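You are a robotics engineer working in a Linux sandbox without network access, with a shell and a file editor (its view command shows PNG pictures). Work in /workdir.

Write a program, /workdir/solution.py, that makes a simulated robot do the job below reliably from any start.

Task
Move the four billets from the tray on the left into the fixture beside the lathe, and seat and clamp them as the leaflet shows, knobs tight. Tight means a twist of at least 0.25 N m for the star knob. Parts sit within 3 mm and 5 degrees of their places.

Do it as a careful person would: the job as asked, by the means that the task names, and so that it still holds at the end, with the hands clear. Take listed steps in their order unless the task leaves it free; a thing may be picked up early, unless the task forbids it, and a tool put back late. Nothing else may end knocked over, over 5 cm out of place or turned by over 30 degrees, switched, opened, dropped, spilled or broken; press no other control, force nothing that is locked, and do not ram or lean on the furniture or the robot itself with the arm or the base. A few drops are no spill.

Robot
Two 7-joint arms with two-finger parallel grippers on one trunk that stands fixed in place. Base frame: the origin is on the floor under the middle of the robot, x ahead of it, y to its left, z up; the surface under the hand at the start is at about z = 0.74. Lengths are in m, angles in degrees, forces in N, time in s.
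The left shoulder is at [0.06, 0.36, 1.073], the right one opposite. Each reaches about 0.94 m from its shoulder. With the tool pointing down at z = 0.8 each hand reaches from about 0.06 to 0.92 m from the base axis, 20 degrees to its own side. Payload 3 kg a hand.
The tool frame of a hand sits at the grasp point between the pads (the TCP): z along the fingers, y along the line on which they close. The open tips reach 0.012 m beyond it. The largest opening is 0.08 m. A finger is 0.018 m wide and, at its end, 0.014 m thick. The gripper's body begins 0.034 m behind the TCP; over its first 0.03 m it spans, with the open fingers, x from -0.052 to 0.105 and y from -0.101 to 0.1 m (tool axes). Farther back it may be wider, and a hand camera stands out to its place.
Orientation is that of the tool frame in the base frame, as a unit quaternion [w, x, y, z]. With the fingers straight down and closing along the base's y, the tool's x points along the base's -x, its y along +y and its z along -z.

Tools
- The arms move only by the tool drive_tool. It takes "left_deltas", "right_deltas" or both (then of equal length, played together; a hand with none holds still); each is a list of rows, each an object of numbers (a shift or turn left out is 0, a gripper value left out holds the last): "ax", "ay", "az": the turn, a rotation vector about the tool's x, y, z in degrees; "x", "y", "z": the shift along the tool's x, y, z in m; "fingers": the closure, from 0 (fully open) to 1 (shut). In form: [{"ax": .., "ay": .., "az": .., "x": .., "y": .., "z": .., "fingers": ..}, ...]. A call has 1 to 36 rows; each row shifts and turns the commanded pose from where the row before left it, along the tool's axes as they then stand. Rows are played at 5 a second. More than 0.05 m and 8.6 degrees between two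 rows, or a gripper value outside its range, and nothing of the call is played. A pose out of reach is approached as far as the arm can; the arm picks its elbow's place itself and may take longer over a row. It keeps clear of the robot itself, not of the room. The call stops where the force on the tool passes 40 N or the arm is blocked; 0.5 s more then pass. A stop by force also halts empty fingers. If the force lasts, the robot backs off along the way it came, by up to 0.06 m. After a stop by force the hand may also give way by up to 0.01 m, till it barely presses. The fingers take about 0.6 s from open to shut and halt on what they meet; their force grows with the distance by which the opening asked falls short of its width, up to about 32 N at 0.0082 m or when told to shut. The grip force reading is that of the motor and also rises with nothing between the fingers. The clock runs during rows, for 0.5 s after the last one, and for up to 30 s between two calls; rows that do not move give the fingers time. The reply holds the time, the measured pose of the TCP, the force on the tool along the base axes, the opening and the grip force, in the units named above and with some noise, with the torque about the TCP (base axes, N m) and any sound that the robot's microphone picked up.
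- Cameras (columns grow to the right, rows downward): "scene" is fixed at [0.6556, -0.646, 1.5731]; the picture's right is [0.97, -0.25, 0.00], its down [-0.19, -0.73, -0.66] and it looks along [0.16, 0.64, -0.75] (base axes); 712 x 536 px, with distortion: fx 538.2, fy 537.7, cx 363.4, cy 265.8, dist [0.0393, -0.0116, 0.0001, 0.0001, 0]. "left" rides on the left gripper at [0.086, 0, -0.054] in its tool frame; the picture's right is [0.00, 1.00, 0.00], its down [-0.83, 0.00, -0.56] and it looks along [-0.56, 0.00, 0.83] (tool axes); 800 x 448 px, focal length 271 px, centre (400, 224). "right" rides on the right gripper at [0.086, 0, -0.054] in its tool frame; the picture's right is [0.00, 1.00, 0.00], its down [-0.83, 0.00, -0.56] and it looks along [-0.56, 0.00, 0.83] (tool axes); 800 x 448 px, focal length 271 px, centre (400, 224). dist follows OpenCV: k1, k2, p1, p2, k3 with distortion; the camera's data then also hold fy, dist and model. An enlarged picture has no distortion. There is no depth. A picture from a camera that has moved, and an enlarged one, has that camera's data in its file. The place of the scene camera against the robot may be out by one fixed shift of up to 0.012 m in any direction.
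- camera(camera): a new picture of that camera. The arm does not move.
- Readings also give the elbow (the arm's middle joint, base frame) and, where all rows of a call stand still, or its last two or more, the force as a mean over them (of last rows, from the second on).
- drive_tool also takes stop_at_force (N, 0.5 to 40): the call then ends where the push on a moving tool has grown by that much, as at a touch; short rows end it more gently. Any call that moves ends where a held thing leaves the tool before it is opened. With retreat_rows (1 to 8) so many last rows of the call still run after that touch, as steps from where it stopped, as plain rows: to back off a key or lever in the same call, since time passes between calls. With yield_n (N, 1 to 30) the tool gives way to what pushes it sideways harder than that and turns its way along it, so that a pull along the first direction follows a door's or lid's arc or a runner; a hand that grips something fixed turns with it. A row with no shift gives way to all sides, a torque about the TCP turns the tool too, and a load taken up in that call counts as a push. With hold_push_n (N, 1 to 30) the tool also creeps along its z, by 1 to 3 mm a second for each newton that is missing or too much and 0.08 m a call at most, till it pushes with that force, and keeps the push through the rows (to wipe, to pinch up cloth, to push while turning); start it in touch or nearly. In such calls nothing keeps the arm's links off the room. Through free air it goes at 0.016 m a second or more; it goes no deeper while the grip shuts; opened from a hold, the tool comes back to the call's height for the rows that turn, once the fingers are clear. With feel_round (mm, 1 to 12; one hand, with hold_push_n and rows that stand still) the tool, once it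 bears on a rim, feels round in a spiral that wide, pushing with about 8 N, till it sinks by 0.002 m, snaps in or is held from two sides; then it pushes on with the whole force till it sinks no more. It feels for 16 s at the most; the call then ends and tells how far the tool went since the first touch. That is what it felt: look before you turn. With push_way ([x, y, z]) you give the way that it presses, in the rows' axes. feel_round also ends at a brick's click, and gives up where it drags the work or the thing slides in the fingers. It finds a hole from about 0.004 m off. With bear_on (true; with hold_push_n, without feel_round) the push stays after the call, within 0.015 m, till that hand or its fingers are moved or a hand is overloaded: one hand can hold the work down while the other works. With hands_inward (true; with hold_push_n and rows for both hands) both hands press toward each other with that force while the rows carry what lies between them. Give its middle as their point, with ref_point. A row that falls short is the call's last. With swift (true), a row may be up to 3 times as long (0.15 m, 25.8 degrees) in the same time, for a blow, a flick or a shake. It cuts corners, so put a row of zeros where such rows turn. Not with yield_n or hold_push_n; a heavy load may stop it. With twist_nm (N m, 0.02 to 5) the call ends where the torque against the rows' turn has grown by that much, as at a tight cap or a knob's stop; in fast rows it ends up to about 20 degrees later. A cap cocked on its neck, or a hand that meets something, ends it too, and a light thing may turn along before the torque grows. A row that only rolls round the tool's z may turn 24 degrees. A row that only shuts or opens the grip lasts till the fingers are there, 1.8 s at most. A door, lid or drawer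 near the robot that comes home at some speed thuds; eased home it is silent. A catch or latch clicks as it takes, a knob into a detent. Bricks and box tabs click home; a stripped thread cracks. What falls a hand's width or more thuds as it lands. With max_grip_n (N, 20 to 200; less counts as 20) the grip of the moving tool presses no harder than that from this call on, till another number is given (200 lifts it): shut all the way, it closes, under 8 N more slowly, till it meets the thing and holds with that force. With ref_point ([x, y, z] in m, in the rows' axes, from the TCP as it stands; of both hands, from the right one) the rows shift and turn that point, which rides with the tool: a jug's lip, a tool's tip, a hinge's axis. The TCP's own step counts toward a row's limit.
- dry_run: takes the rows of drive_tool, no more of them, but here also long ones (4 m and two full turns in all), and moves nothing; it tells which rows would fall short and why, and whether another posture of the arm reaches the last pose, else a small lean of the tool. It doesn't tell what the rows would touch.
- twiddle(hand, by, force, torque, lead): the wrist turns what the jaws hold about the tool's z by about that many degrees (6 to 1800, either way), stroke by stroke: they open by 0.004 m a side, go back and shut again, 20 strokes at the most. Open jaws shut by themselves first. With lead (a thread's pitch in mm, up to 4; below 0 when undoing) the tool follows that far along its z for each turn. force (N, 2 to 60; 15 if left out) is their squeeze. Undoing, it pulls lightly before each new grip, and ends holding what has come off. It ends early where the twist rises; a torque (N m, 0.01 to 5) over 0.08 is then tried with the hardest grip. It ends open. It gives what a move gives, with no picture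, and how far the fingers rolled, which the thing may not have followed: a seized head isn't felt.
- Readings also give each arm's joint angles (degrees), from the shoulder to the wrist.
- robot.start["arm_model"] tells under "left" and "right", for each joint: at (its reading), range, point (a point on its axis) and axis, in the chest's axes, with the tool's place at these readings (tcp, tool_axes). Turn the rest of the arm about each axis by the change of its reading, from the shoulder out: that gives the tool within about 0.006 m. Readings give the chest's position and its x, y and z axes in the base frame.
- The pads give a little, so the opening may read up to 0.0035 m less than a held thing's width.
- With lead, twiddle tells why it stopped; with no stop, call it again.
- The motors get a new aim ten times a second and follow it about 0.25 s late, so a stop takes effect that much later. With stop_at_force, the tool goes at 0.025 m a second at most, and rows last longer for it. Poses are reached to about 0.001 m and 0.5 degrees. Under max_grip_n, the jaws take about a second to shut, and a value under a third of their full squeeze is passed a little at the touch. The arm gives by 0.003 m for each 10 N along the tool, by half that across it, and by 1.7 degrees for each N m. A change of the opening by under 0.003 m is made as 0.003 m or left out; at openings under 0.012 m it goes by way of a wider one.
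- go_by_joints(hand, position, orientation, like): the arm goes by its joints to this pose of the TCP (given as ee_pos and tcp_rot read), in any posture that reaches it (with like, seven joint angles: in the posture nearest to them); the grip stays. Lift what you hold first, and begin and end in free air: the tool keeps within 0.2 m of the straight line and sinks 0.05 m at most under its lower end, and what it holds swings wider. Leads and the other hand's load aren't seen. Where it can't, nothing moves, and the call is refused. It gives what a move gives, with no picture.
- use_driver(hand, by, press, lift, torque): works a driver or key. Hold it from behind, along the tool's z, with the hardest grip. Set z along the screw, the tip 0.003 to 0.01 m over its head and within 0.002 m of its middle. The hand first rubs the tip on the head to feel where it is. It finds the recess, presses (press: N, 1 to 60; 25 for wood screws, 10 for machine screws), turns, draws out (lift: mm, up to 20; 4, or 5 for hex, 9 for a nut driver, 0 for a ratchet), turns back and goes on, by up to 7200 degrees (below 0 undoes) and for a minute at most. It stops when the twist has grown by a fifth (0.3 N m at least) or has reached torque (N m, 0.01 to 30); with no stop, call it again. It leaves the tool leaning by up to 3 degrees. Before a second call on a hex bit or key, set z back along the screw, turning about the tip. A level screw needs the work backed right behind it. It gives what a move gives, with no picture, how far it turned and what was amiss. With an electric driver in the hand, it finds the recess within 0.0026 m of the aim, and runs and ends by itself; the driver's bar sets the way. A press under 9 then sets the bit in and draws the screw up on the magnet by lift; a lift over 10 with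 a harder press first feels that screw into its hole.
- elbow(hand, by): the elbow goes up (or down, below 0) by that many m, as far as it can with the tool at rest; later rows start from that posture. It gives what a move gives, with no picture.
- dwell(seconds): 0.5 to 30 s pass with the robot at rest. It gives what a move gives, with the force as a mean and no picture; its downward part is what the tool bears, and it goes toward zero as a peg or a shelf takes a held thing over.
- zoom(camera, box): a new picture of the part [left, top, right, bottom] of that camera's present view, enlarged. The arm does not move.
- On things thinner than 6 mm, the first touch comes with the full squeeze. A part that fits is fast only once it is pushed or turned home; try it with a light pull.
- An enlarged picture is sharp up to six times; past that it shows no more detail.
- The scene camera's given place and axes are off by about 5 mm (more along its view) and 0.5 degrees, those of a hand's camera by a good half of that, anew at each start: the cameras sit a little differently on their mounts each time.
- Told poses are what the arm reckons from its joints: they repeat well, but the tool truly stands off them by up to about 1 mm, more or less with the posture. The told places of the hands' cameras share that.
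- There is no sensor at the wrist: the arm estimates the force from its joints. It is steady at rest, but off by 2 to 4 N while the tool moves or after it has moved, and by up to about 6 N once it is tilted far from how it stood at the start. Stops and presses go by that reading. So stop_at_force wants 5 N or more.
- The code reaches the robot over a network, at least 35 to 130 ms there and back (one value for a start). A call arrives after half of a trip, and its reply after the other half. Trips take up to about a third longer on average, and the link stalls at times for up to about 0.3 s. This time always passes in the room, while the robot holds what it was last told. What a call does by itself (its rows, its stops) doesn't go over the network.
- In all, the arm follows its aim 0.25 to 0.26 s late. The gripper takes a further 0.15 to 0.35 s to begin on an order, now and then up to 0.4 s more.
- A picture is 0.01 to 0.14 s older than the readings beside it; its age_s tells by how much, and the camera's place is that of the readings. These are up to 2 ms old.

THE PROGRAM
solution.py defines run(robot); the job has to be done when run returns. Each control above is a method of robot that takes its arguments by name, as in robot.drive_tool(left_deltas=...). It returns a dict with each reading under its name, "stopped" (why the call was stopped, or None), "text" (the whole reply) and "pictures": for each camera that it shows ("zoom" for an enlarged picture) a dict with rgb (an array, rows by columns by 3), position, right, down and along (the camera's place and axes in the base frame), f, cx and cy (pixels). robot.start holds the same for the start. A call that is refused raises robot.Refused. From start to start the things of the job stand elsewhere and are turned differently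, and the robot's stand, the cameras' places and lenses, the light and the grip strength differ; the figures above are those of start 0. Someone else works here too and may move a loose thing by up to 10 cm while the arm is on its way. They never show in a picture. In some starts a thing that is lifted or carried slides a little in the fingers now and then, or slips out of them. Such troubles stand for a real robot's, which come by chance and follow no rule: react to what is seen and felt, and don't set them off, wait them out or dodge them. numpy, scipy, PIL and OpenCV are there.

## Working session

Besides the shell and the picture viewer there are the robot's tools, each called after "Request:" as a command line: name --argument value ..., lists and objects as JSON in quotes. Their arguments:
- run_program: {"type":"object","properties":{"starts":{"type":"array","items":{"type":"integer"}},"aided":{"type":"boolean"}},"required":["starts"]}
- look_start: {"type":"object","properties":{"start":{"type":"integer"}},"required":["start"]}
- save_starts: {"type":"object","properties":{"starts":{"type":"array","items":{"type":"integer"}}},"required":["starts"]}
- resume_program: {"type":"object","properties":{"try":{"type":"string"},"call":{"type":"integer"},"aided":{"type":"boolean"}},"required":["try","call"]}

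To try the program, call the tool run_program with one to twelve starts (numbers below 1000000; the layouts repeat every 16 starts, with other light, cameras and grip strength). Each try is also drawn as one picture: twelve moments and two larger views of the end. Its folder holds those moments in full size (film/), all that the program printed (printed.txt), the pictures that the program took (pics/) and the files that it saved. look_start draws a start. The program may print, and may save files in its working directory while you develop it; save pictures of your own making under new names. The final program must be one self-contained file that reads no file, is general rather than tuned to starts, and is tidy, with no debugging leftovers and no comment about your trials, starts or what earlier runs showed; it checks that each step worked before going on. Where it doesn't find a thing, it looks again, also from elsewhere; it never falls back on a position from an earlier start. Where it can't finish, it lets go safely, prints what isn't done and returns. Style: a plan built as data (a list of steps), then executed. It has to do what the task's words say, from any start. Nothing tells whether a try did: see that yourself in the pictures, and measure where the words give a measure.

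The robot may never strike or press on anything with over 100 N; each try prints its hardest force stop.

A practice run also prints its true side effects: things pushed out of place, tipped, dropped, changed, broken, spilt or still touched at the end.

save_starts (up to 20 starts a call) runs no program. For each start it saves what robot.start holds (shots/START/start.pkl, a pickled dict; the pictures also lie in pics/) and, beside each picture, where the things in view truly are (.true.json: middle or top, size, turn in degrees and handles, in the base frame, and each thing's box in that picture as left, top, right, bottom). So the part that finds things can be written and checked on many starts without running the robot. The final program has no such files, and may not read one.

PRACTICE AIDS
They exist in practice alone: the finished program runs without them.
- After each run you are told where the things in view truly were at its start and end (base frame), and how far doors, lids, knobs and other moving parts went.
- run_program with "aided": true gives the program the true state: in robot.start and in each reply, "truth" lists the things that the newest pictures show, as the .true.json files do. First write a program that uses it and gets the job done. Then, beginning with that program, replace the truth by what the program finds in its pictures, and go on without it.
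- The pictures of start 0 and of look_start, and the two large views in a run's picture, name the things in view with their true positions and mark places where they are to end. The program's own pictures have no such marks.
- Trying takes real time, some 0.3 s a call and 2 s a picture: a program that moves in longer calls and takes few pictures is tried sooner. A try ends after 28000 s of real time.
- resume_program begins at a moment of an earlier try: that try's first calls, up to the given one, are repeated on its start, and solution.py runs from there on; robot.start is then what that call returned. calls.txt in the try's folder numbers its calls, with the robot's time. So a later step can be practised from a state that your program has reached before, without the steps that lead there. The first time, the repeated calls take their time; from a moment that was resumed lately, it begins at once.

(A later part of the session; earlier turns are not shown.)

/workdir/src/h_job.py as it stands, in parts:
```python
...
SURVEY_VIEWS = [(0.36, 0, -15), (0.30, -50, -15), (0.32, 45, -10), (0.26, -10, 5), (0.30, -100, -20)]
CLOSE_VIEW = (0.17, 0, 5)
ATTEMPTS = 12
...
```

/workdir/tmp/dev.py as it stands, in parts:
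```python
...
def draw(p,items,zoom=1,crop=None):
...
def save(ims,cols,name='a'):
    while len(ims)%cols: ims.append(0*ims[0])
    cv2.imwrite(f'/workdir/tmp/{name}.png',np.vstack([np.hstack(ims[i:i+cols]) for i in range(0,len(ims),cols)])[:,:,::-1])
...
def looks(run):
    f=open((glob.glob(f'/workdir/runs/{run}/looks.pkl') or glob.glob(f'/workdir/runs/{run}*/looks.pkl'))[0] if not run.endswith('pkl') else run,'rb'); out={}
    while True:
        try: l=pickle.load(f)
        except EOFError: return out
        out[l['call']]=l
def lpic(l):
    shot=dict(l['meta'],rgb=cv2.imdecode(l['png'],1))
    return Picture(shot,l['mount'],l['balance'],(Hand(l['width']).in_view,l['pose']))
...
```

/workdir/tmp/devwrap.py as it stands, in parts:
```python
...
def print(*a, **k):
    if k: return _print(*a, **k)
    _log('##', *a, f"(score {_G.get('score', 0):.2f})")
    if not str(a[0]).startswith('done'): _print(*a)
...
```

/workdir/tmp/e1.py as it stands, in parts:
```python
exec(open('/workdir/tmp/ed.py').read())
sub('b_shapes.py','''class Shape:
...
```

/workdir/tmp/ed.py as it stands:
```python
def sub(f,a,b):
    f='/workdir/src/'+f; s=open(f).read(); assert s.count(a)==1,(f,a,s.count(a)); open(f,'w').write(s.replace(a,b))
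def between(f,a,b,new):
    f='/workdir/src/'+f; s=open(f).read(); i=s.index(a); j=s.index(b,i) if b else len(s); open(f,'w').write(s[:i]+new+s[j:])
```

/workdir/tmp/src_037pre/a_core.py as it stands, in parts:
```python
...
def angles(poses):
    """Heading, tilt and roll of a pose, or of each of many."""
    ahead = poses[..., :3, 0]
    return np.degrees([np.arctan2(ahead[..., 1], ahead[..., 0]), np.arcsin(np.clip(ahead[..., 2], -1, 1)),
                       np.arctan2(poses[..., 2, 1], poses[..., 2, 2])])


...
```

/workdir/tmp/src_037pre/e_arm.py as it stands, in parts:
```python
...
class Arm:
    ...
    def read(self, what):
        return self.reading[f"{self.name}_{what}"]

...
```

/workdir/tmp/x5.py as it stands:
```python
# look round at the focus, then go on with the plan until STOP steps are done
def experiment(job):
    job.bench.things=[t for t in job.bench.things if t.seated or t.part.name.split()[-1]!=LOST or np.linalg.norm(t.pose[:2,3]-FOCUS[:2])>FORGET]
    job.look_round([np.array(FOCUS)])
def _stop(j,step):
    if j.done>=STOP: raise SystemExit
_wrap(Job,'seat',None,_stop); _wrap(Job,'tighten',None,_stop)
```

```bash
cd /workdir && grep -v -E "feel 10|took True|is_at True" runs/039_start6/trace.txt | cut -c1-200 | head -60
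```

```text
[4 663s 8r] stock True missing [('strap clamp', 1)]
[5 694s 60r]   stray 0.62 [796.6 -47.5 782. ] [-2.3 -0.5 82. ]
[6 694s 62r]   seen True strap clamp 0.66 [796.4 -32.9 781.9] [ -3.6  -0.5 -90. ] lean 90 err [ 0.8 -0.6 -0.1] ttilt 90
[6 694s 76r] MOVE right short brass billet relay 0.83 w30 lean 0>0 pick [734.2 -98.9 806.5] [44.8  0.   0. ] sl 82 put [613.8 -13.8 796.8] [75.  0.  0.] sl 150
[9 712s 94r]   on True short brass billet 0.75 [ 732.4 -102.7  813.4] [44.8  0.   0. ] lean 0 err [ 0.4 -1.7  0.4] ttilt 0
[9 712s 94r]   took False 0.044 0.1
[9 712s 101r] MOVE right short brass billet relay 0.82 w30 lean 0>0 pick [ 732.4 -102.7  805.4] [29.8  0.   0. ] sl 85 put [613.8 -13.8 796.8] [75.  0.  0.] sl 150
[12 722s 110r]   on True short brass billet 0.78 [ 732.3 -102.6  813.5] [29.8  0.   0. ] lean 0 err [ 0.3 -1.6  0.5] ttilt 0
[19 733s 127r]   hold 0.88 loc [-0.4 -0.7  0.8] shift [ 0.1 -0.7 -1. ] turn [-0.2  0.5  0. ] err [ 0.9 -1.6 -0.3] ttilt 0
[25 739s 138r]   ease True probes 0 left [-0.  -0.1 -0.5] cmd [0. 0. 0.]
[27 742s 147r] MOVE right short brass billet relay 0.68 w30 lean 0>0 pick [ 827.1 -101.6  805.4] [-0.1 10.   0. ] sl 26 put [613.8 154.2 796.8] [90. 10.  0.] sl 70
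[30 754s 157r]   on True short brass billet 0.78 [ 827.4 -101.8  813.1] [-0.1  0.   0. ] lean 0 err [ 0.4 -1.8  0.1] ttilt 0
[37 768s 178r]   hold 0.85 loc [0. 0. 0.] shift [-0.7 -0.8 -0.2] turn [ 0.  -0.2 -0. ] err [ 1.  -1.1 -0.1] ttilt 1
[42 774s 187r]   ease True probes 0 left [ 0.4 -0.4 -0.5] cmd [0. 0. 0.]
[44 777s 197r] MOVE right long aluminium billet relay 0.83 w36 lean 0>0 pick [733.5   0.6 820.7] [44.8  0.   0. ] sl 42 put [ 595.8 -175.8  809.8] [60.  0.  0.] sl 237
[47 788s 208r]   on True long aluminium billet 0.81 [732.3  -1.8 826.3] [44.8  0.   0. ] lean 0 err [ 0.3 -1.8 -0.2] ttilt 0
[54 799s 225r]   hold 0.78 loc [0. 0. 0.] shift [-0.3 -1.2 -0.1] turn [ 0.2 -0.3  0. ] err [ 0.7 -2.1 -0.1] ttilt 0
[60 805s 237r]   ease True probes 0 left [-0.2 -0.1  0.5] cmd [0. 0. 0.]
[62 808s 243r] MOVE right strap clamp relay 0.07 w14 lean 90>90 pick [776.1 -38.6 793.1] [176.4 -55.5  -0. ] sl 109 put [609.5 221.2 826.8] [90. 34. -0.] sl 73
[65 818s 256r]   on True strap clamp 0.71 [796.1 -32.6 781.6] [176.   -1.1  92.6] lean 93 err [ 0.5 -0.3  0. ] ttilt 90
[73 836s 298r]   hold 0.93 loc [0. 0. 0.] shift [-1.7 -0.9 -5.5] turn [ 0.  -3.  -0.3] err [ 3.2  1.4 -4.7] ttilt 90
[79 842s 310r]   ease True probes 0 left [ 0.1 -0.1 -0. ] cmd [0. 0. 0.]
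[81 845s 314r] MOVE left long aluminium billet final 0.82 w36 lean 0>0 pick [ 595.8 -175.8  807.8] [-75.   0.   0.] sl 47 put [734.    0.4 819.8] [-45.2   0.    0. ] sl 42
[85 860s 328r]   on True long aluminium billet 0.72 [ 597.4 -173.9  816.2] [-75.   0.   0.] lean 0 err [1.4 0.1 1.7] ttilt 0
[92 871s 342r]   hold 0.79 loc [-0.1  0.1  0.2] shift [-0.   1.  -0.8] turn [-0.5  0.2  0. ] err [2.  1.4 1.1] ttilt 1
[108 885s 365r]   ease True probes 0 left [ 0.2  0.4 -0.2] cmd [0. 0. 0.]
[111 888s 370r]   on True long aluminium billet 0.80 [733.9   0.4 828.7] [-0.2  0.   0. ] lean 0 err [1.9 1.4 2.2] ttilt 0
[111 888s 370r] ## done: seat the near left long aluminium billet (score 0.80)
[111 888s 370r] MOVE right short brass billet final 0.68 w30 lean 0>0 pick [613.8 154.2 794.8] [105.  10.   0.] sl 63 put [ 828.9 -101.7  804.9] [-0.1 10.   0. ] sl 25
[115 903s 384r]   on True short brass billet 0.84 [614.3 154.1 801.4] [105.  -0.   0.] lean 0 err [ 1.3 -0.9 -0.6] ttilt 0
[121 915s 400r]    stop drive_tool stopped in row 18 (right hand): the held thing left the tool; the commanded pose is now the measured one
[121 915s 400r]    SOUND 0001, 1.073]
chest axes: [[1.0, 0.0, 0.0001], [0.0, 1.0, 0.0], [-0.0001, 0.0, 1.0]]
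heard: thud
stopped in row 18 (right hand): the held thing left the tool; the commanded pose is now the measured one
[121 915s 400r]    afresh [-114.6  137.1   60.8] [ 9.8 -0.5 55.2]
[121 915s 400r] ## seat the far right short brass billet: the right arm stopped in row 18 (right hand): the held thing left the tool; the commanded pose is now the measured one (score 0.84)
[128 931s 416r] stock True missing [('short brass billet', 1), ('strap clamp', 1)]
[129 942s 431r]    stop drive_tool stopped in row 12 (left hand): the force on the tool passed its limit at 46 N (the readings are from after the stop); the commanded pose is now the me
[129 942s 431r]    afresh [ 6.9 -2.4 37.6] [ 2.  -0.8 -0.1]
[129 942s 431r] ## seat the far right short brass billet: the left arm stopped in row 12 (left hand): the force on the tool passed its limit at 46 N (the readings are from after the stop); the command
[135 958s 450r] stock True missing [('strap clamp', 1)]
[136 990s 498r]   stray 0.84 [604.  238.4 805.7] [ -84.5   89.1 -127.5]
[137 990s 500r]   seen True strap clamp 0.77 [604.3 238.2 806.1] [ -45.7   89.9 -159.5] lean 90 err [ 3.4 -0.1  2.1] ttilt 90
[137 990s 500r] MOVE right short brass billet final 0.67 w30 lean 0>0 pick [613.8 -13.8 794.8] [45. 10.  0.] sl 181 put [ 828.9 -101.7  804.9] [-0.1 10.   0. ] sl 25
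[141 1004s 513r]   on True short brass billet 0.84 [614.1 -14.1 801.3] [45. -0.  0.] lean 0 err [ 1.1 -1.1 -0.7] ttilt 0
[147 1015s 527r]    stop drive_tool stopped in row 12 (right hand): the held thing left the tool; the commanded pose is now the measured one
[147 1015s 527r]    SOUND ], [0.0, 1.0, 0.0001], [0.0001, -0.0001, 1.0]]
heard: thud
stops so far: 1, the hardest at 46 N
stopped in row 12 (right hand): the held thing left the tool; the commanded pose is now the measured one
[147 1015s 527r]    afresh [-205.7   82.7   60.7] [ 7.4 -0.2 42.3]
[147 1015s 527r] ## seat the far right short brass billet: the right arm stopped in row 12 (right hand): the held thing left the tool; the commanded pose is now the measured one (score 0.84)
[154 1030s 543r] stock True missing [('short brass billet', 1)]
[155 1042s 560r]   stray 0.87 [607.4 -12.8 802.1] [0. 0. 0.]
[156 1042s 562r]   seen True short brass billet 0.86 [607.4 -12.7 801.3] [0. 0. 0.] lean 0 err [ 1.4 -1.7 -0.7] ttilt 0
[156 1042s 562r] MOVE right short brass billet final 0.67 w30 lean 0>0 pick [607.4 -12.7 793.3] [45. 10.  0.] sl 185 put [ 828.9 -101.7  804.9] [-0.1 10.   0. ] sl 25
[159 1047s 568r]   on True short brass billet 0.85 [607.3 -12.7 801.4] [45. -0.  0.] lean 0 err [ 1.3 -1.7 -0.6] ttilt 0
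[166 1062s 590r]   hold 0.79 loc [-0.8 -0.1  0.9] shift [ 0.5 -0.8  0.1] turn [ 0.1 -0.  -0. ] err [ 0.2 -1.2  0.1] ttilt 0
[182 1076s 616r]   ease True probes 0 left [ 0.6 -0.1  0.3] cmd [0. 0. 0.]
```

```bash
cd /workdir && grep -v -E "feel 10|took True|is_at True" runs/039_start6/trace.txt | cut -c1-200 | tail -22; sed -n '/^ *12[6-9]\b/p;/^ *13[0-1]\b/p' runs/039_start6/calls.txt | cut -c1-300; python - <<'EOF'
exec(open('/workdir/tmp/dev.py').read())
L=looks('039_start6'); cs=[c for c in sorted(L) if 112<c<140]; print(cs)
for c in cs:
    l=L[c]; print(c,l['hand'],l['pose'][:3,3],angles(l['pose']),[(t['name'][:11],t['centre'],t['tilt']) for t in l['truth'] if 'brass' in t['name'] or 'tray' in t['name'] or 'clamp' in t['name']])
print([(n[:12],p[:3,3].round(3).tolist(),s) for n,p,s in L[128]['things'] if not s])
save([draw(lpic(L[c]),[]) for c in cs[:6]],2)
EOF
```

```text
[159 1047s 568r]   on True short brass billet 0.85 [607.3 -12.7 801.4] [45. -0.  0.] lean 0 err [ 1.3 -1.7 -0.6] ttilt 0
[166 1062s 590r]   hold 0.79 loc [-0.8 -0.1  0.9] shift [ 0.5 -0.8  0.1] turn [ 0.1 -0.  -0. ] err [ 0.2 -1.2  0.1] ttilt 0
[182 1076s 616r]   ease True probes 0 left [ 0.6 -0.1  0.3] cmd [0. 0. 0.]
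[185 1079s 621r]   on True short brass billet 0.77 [ 827.9 -101.8  813.5] [-0.1  0.   0. ] lean 0 err [-0.1 -1.8  0.5] ttilt 0
[185 1079s 621r] ## done: seat the far right short brass billet (score 0.77)
[185 1079s 621r] MOVE left short brass billet relay 0.03 w30 lean 89>0 pick [645.8 233.6 759.5] [-130.6   28.9    0. ] sl 141 put [ 610.7 -100.9  794.3] [-135.  -60.    0.] sl 62
[189 1095s 637r]   on True short brass billet 0.80 [651.9 239.9 756.2] [140.8  83.8  88.9] lean 90 err [1.9 0.3 1.1] ttilt 90
[195 1109s 656r]    afresh [0.2 2.2 5.5] [0.1 0.  0.9]
[197 1110s 659r]   hold 0.95 loc [-0.4 -1.2  0.6] shift [-0.1  1.  -0.7] turn [-0.  0. -0.] err [ 1.7 -1.   1.5] ttilt 1
[203 1117s 670r]   ease True probes 0 left [ 0.4  0.  -0.1] cmd [0. 0. 0.]
[205 1120s 673r] MOVE right short brass billet final 0.82 w30 lean 0>0 pick [613.8 -97.8 794.8] [45.  0.  0.] sl 190 put [ 732.9 -101.5  804.9] [44.9  0.   0. ] sl 84
[209 1135s 689r]   on True short brass billet 0.84 [613.9 -97.6 801.3] [45.  0.  0.] lean 0 err [ 0.9 -1.6 -0.7] ttilt 0
[216 1146s 706r]   hold 0.74 loc [-0.2 -0.4  0.9] shift [-0.6 -1.1  0.2] turn [ 0.1 -0.   0. ] err [ 0.4 -2.1 -0.4] ttilt 0
[232 1160s 731r]   ease True probes 0 left [ 0.3 -0.1  0.7] cmd [0. 0. 0.]
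[235 1164s 736r]   on True short brass billet 0.76 [ 732.5 -102.1  813.5] [-0.1  0.   0. ] lean 0 err [ 0.5 -2.1  0.5] ttilt 0
[235 1164s 736r] ## done: seat the near right short brass billet (score 0.76)
[235 1164s 736r] MOVE left strap clamp final 0.35 w24 lean 90>0 pick [599.8 240.3 806.1] [-25.1 -48.1   0.1] sl 72 put [782.    0.2 837.3] [-0.2 42.   0. ] sl 93
[239 1176s 748r]   on True strap clamp 0.87 [603.8 237.5 804. ] [-168.2  -89.9 -138.8] lean 90 err [ 3.1 -0.2  0. ] ttilt 90
[246 1189s 771r]   hold 0.73 loc [-1.3 -0.1  1. ] shift [ 0.4  0.1 -0.3] turn [ 0.  -0.  -0.2] err [0.3 0.6 3.8] ttilt 0
[261 1202s 797r]   ease True probes 0 left [ 0.2  0.1 -0.1] cmd [0. 0. 0.]
[264 1205s 801r]   on True strap clamp 0.83 [781.    0.3 842.2] [-0.4  0.   0. ] lean 0 err [1.  0.3 3.4] ttilt 0
[264 1205s 801r] ## done: seat the left strap clamp (score 0.83)
126 268.6 s drive_tool
127 269.6 s drive_tool
128 270.5 s drive_tool
129 272.5 s drive_tool
130 274.8 s drive_tool
131 281.4 s drive_tool
[115, 126, 128, 133, 135, 137]
115 right [0.61 0.15 0.84] [104.76  10.07   0.09] [('strap clamp', [0.603, 0.228, 0.804], 90), ('short brass', [0.613, 0.155, 0.771], 0), ('short brass', [0.613, -0.013, 0.771], 0), ('strap clamp', [0.865, -0.317, 0.759], 0), ('blue billet', [0.742, 0.332, 0.75], 0)]
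126 left [0.66 0.02 1.  ] [ 18.46 -10.17  -0.33] [('strap clamp', [0.593, 0.242, 0.804], 90), ('short brass', [0.63, 0.216, 0.755], 90), ('short brass', [0.613, -0.013, 0.771], 0), ('strap clamp', [0.865, -0.317, 0.759], 0), ('blue billet', [0.755, 0.348, 0.75], 0)]
128 left [0.66 0.08 0.93] [-36.29   4.79   0.12] [('strap clamp', [0.593, 0.242, 0.804], 90), ('short brass', [0.63, 0.216, 0.755], 90), ('short brass', [0.613, -0.013, 0.771], 0), ('strap clamp', [0.865, -0.317, 0.759], 0), ('blue billet', [0.755, 0.348, 0.75], 0)]
133 left [0.72 0.04 0.98] [-126.4   -19.56    0.34] [('strap clamp', [0.593, 0.242, 0.804], 90), ('short brass', [0.63, 0.216, 0.755], 90), ('short brass', [0.613, -0.013, 0.771], 0), ('strap clamp', [0.865, -0.317, 0.759], 0), ('blue billet', [0.755, 0.348, 0.75], 0)]
135 left [0.67 0.06 1.04] [-26.75 -14.55  -0.39] [('strap clamp', [0.593, 0.242, 0.804], 90), ('short brass', [0.63, 0.216, 0.755], 90), ('short brass', [0.613, -0.013, 0.771], 0), ('strap clamp', [0.865, -0.317, 0.759], 0), ('blue billet', [0.755, 0.348, 0.75], 0)]
137 left [0.59 0.24 0.89] [-12.74   5.24  -0.45] [('strap clamp', [0.593, 0.242, 0.804], 90), ('short brass', [0.63, 0.216, 0.755], 90), ('short brass', [0.613, -0.013, 0.771], 0), ('strap clamp', [0.865, -0.317, 0.759], 0), ('blue billet', [0.755, 0.348, 0.75], 0)]
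[('star knob', [0.634, -0.248, 0.767], False), ('star knob', [0.719, -0.254, 0.767], False), ('strap clamp', [0.866, -0.319, 0.768], False), ('short brass ', [0.614, -0.014, 0.803], False), ('strap clamp', [0.617, 0.232, 0.805], False)]
```

View /workdir/tmp/a.png

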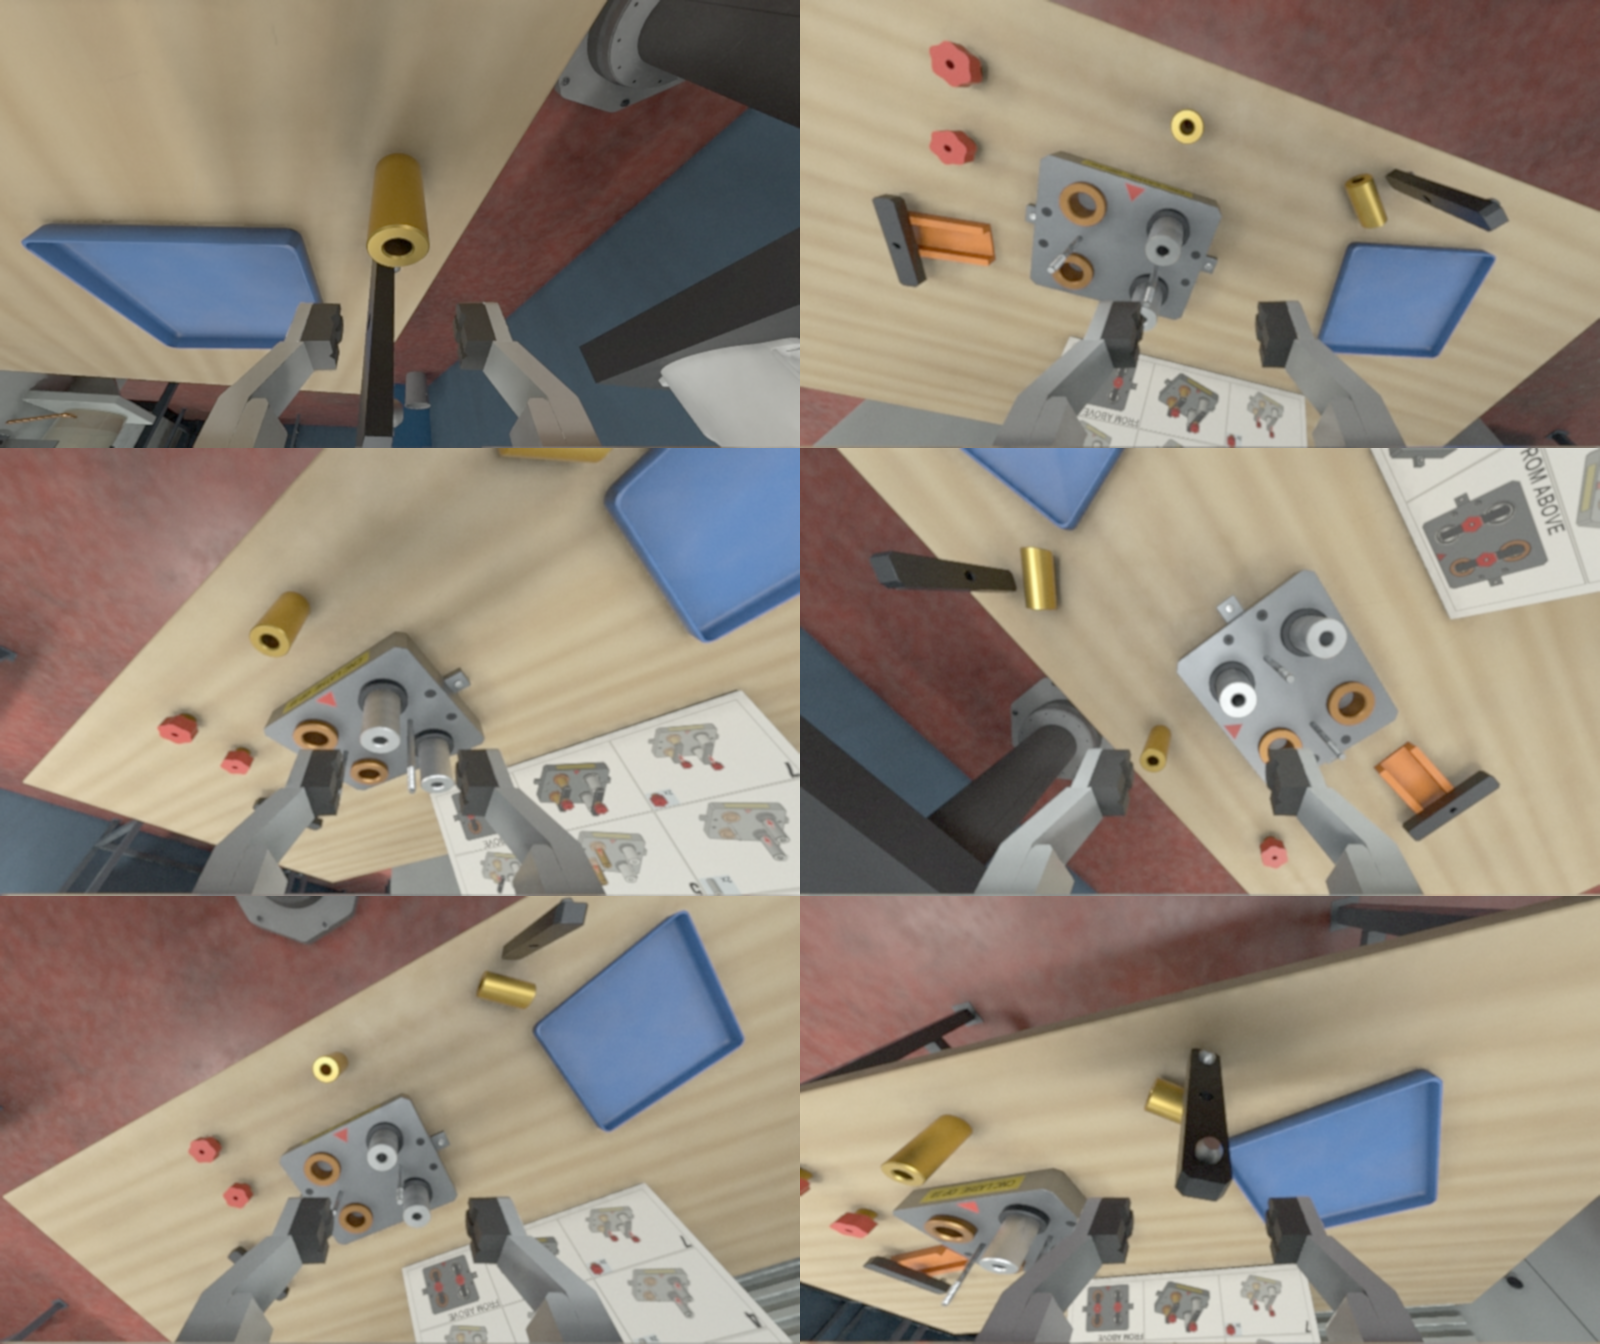

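```bash
cd /workdir && python - <<'EOF'
exec(open('/workdir/tmp/ed.py').read())
sub('h_job.py','CLOSE_VIEW = (0.17, 0, 5)','CLOSE_VIEW = (0.225, 0, -10)  # it keeps the hand above the tallest part')
EOF
python tmp/mkres.py 030_start3 75 tmp/x5.py && echo "STOP,FOCUS,LOST,FORGET=2,np.array((.85,.1,.77)),'bush',.01" >> solution.py
```

```text
1566 solution.py
```

Request:
resume_program --try "030_start3" --call 75 --aided true

```text
start 3: the program ran to its end; ended at 415 s after 78 calls; force stops 0; side effects: none; picture: runs/040_start3/film.png
truly, at the start (base frame, m): black seat bush middle [0.63, 0.158, 0.754], turned -83.0 degrees; long aluminium billet middle [0.717, 0.347, 0.781], turned -53.0 degrees; black seat bush middle [0.804, 0.125, 0.754], turned -105.0 degrees; long aluminium billet middle [0.837, 0.33, 0.781], turned -53.0 degrees; strap clamp middle [0.784, -0.31, 0.759], turned -82.0 degrees; bronze seat bush middle [0.605, 0.03, 0.754], turned -116.0 degrees; short brass billet middle [0.769, 0.278, 0.775], turned -53.0 degrees; bronze seat bush middle [0.891, 0.117, 0.754], turned -116.0 degrees; short brass billet middle [0.786, 0.399, 0.775], turned -53.0 degrees; strap clamp middle [0.793, -0.379, 0.759], turned -82.0 degrees; star knob middle [0.616, -0.195, 0.753], turned -95.0 degrees; star knob middle [0.705, -0.248, 0.753], turned -67.0 degrees; blue billet tray middle [0.777, 0.339, 0.75], turned -53.0 degrees; strap rest middle [0.789, -0.345, 0.748], turned -82.0 degrees
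truly, at the end (base frame, m): black seat bush middle [0.732, 0.0, 0.766], turned -155.0 degrees; black seat bush middle [0.828, 0.0, 0.766], turned -86.0 degrees; long aluminium billet middle [0.837, 0.33, 0.781], turned -53.0 degrees; strap clamp middle [0.784, -0.31, 0.759], turned -82.0 degrees; bronze seat bush middle [0.605, 0.03, 0.754], turned -116.0 degrees; short brass billet middle [0.769, 0.278, 0.775], turned -53.0 degrees; bronze seat bush middle [0.891, 0.117, 0.754], turned -116.0 degrees; strap clamp middle [0.793, -0.379, 0.759], turned -82.0 degrees; star knob middle [0.616, -0.195, 0.753], turned -95.0 degrees; star knob middle [0.705, -0.248, 0.753], turned -67.0 degrees; billet fixture leaflet middle [1.067, -0.062, 0.873], turned -96.0 degrees; blue billet tray middle [0.777, 0.339, 0.75], turned -53.0 degrees; strap rest middle [0.789, -0.345, 0.748], turned -82.0 degrees
calls 78 pics 13 sim 415s real 438s cpu 34s mem 181
```

```bash
cd /workdir && grep -v -E "feel 10|took True|is_at True" runs/040_start3/trace.txt | cut -c1-200 | head -60
```

```text
[4 269s 252r] stock True missing [('black seat bush', 1)]
[5 296s 292r]   stray 0.66 [852.  104.9 766.5] [-106.6   75.7  -22. ]
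[6 296s 294r]   seen True black seat bush 0.64 [851.5 105.1 767.7] [-106.    75.6  -23.1] lean 77 err [ 0.7 -0.3  0.5] ttilt 77
[6 296s 295r] MOVE left black seat bush final 0.06 w52 lean 0>0 pick [805.  124.4 770.7] [-15.  18.   0.] sl 72 put [828.9  -1.  786.2] [-15.2  18.    0. ] sl 7
[9 303s 303r]   on True black seat bush 0.75 [805.4 130.7 768.5] [-15.   0.   0.] lean 0 err [ 1.4 -0.3  0.5] ttilt 0
[9 303s 303r]   took False 0.0659 0.0
[9 303s 304r] MOVE left black seat bush final 0.07 w52 lean 0>0 pick [805.4 130.7 770.5] [-30.  18.   0.] sl 72 put [828.9  -1.  786.2] [-15.2  18.    0. ] sl 7
[12 308s 308r]   on True black seat bush 0.77 [805.4 130.6 768.7] [-30.   0.   0.] lean 0 err [ 1.4 -0.4  0.7] ttilt 0
[19 319s 322r]   hold 0.85 loc [-0.2  0.9  0.7] shift [ 0.7  0.8 -0.3] turn [ 0.1  0.2 -0. ] err [ 0.8 -0.6  0.4] ttilt 0
[30 329s 337r]   ease True probes 1 left [-0.2  0.3  0.2] cmd [-0.4  0.3  0. ]
[33 332s 341r]   on True black seat bush 0.79 [829.6  -0.2 780.4] [-0.2  0.   0. ] lean 0 err [ 1.6 -0.2  0.4] ttilt 0
[33 332s 341r] ## done: seat the far left black seat bush (score 0.79)
[33 332s 342r] MOVE left black seat bush relay 0.02 w52 lean 77>90 pick [846.9 101.6 771.3] [-130.9   -9.4   14.8] sl 24 put [603.4 -98.9 773.1] [0. 4. 0.] sl 99
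[36 343s 350r]   on True black seat bush 0.74 [851.8 104.8 768.2] [-179.9   69.6   48.3] lean 77 err [ 1.1 -0.7  0.9] ttilt 77
[44 359s 368r]   hold 0.68 loc [0. 0. 0.] shift [ 0.9  0.6 -0.2] turn [-0.  -0.1 -0.2] err [ 1.  -0.2  1.1] ttilt 90
[50 366s 376r]   ease True probes 0 left [0.4 0.1 0.1] cmd [0. 0. 0.]
[52 369s 380r] MOVE left black seat bush final 0.09 w52 lean 78>0 pick [597.1 -98.9 767.5] [180. -54.  -0.] sl 165 put [732.9  -0.7 786.2] [-0.2 24.   0. ] sl 98
[55 378s 387r]   on True black seat bush 0.79 [ 605.5 -100.7  768.6] [177.2 -77.   -4. ] lean 77 err [ 1.1 -1.4  1.4] ttilt 77
[55 378s 387r]   took False 0.0664 0.0
[55 378s 388r] MOVE left black seat bush final 0.09 w52 lean 77>0 pick [ 603.6 -100.7  769. ] [ 1.2 33.1 -0. ] sl 147 put [732.9  -0.7 786.2] [179.8 -44.    0. ] sl 123
[58 387s 398r]   on True black seat bush 0.84 [605.5 -99.7 768.3] [ 1.2 76.9 -0.1] lean 77 err [ 1.1 -0.4  1.1] ttilt 77
[65 403s 418r]   hold 0.85 loc [ 0.1 -0.3  0.4] shift [-1.5  0.2 -0.3] turn [-0.   0.1 -0. ] err [ 0.2 -1.1  0.2] ttilt 0
[75 412s 433r]   ease True probes 0 left [ 0.  -0.4  0.7] cmd [0. 0. 0.]
[78 415s 438r]   on True black seat bush 0.84 [732.6  -1.  779.9] [-0.2  0.   0. ] lean 0 err [ 0.6 -1.  -0.1] ttilt 0
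[78 415s 438r] ## done: seat the near left black seat bush (score 0.84)
```

```bash
cd /workdir; ls; wc -l src/*.py
```

```text
build.sh
pics
runs
shots
solution.py
src
start0
tmp
   93 src/a_core.py
  149 src/b_shapes.py
  121 src/c_plan.py
  170 src/d_vision.py
  190 src/e_arm.py
  266 src/f_bench.py
  141 src/g_moves.py
  353 src/h_job.py
 1483 total
```

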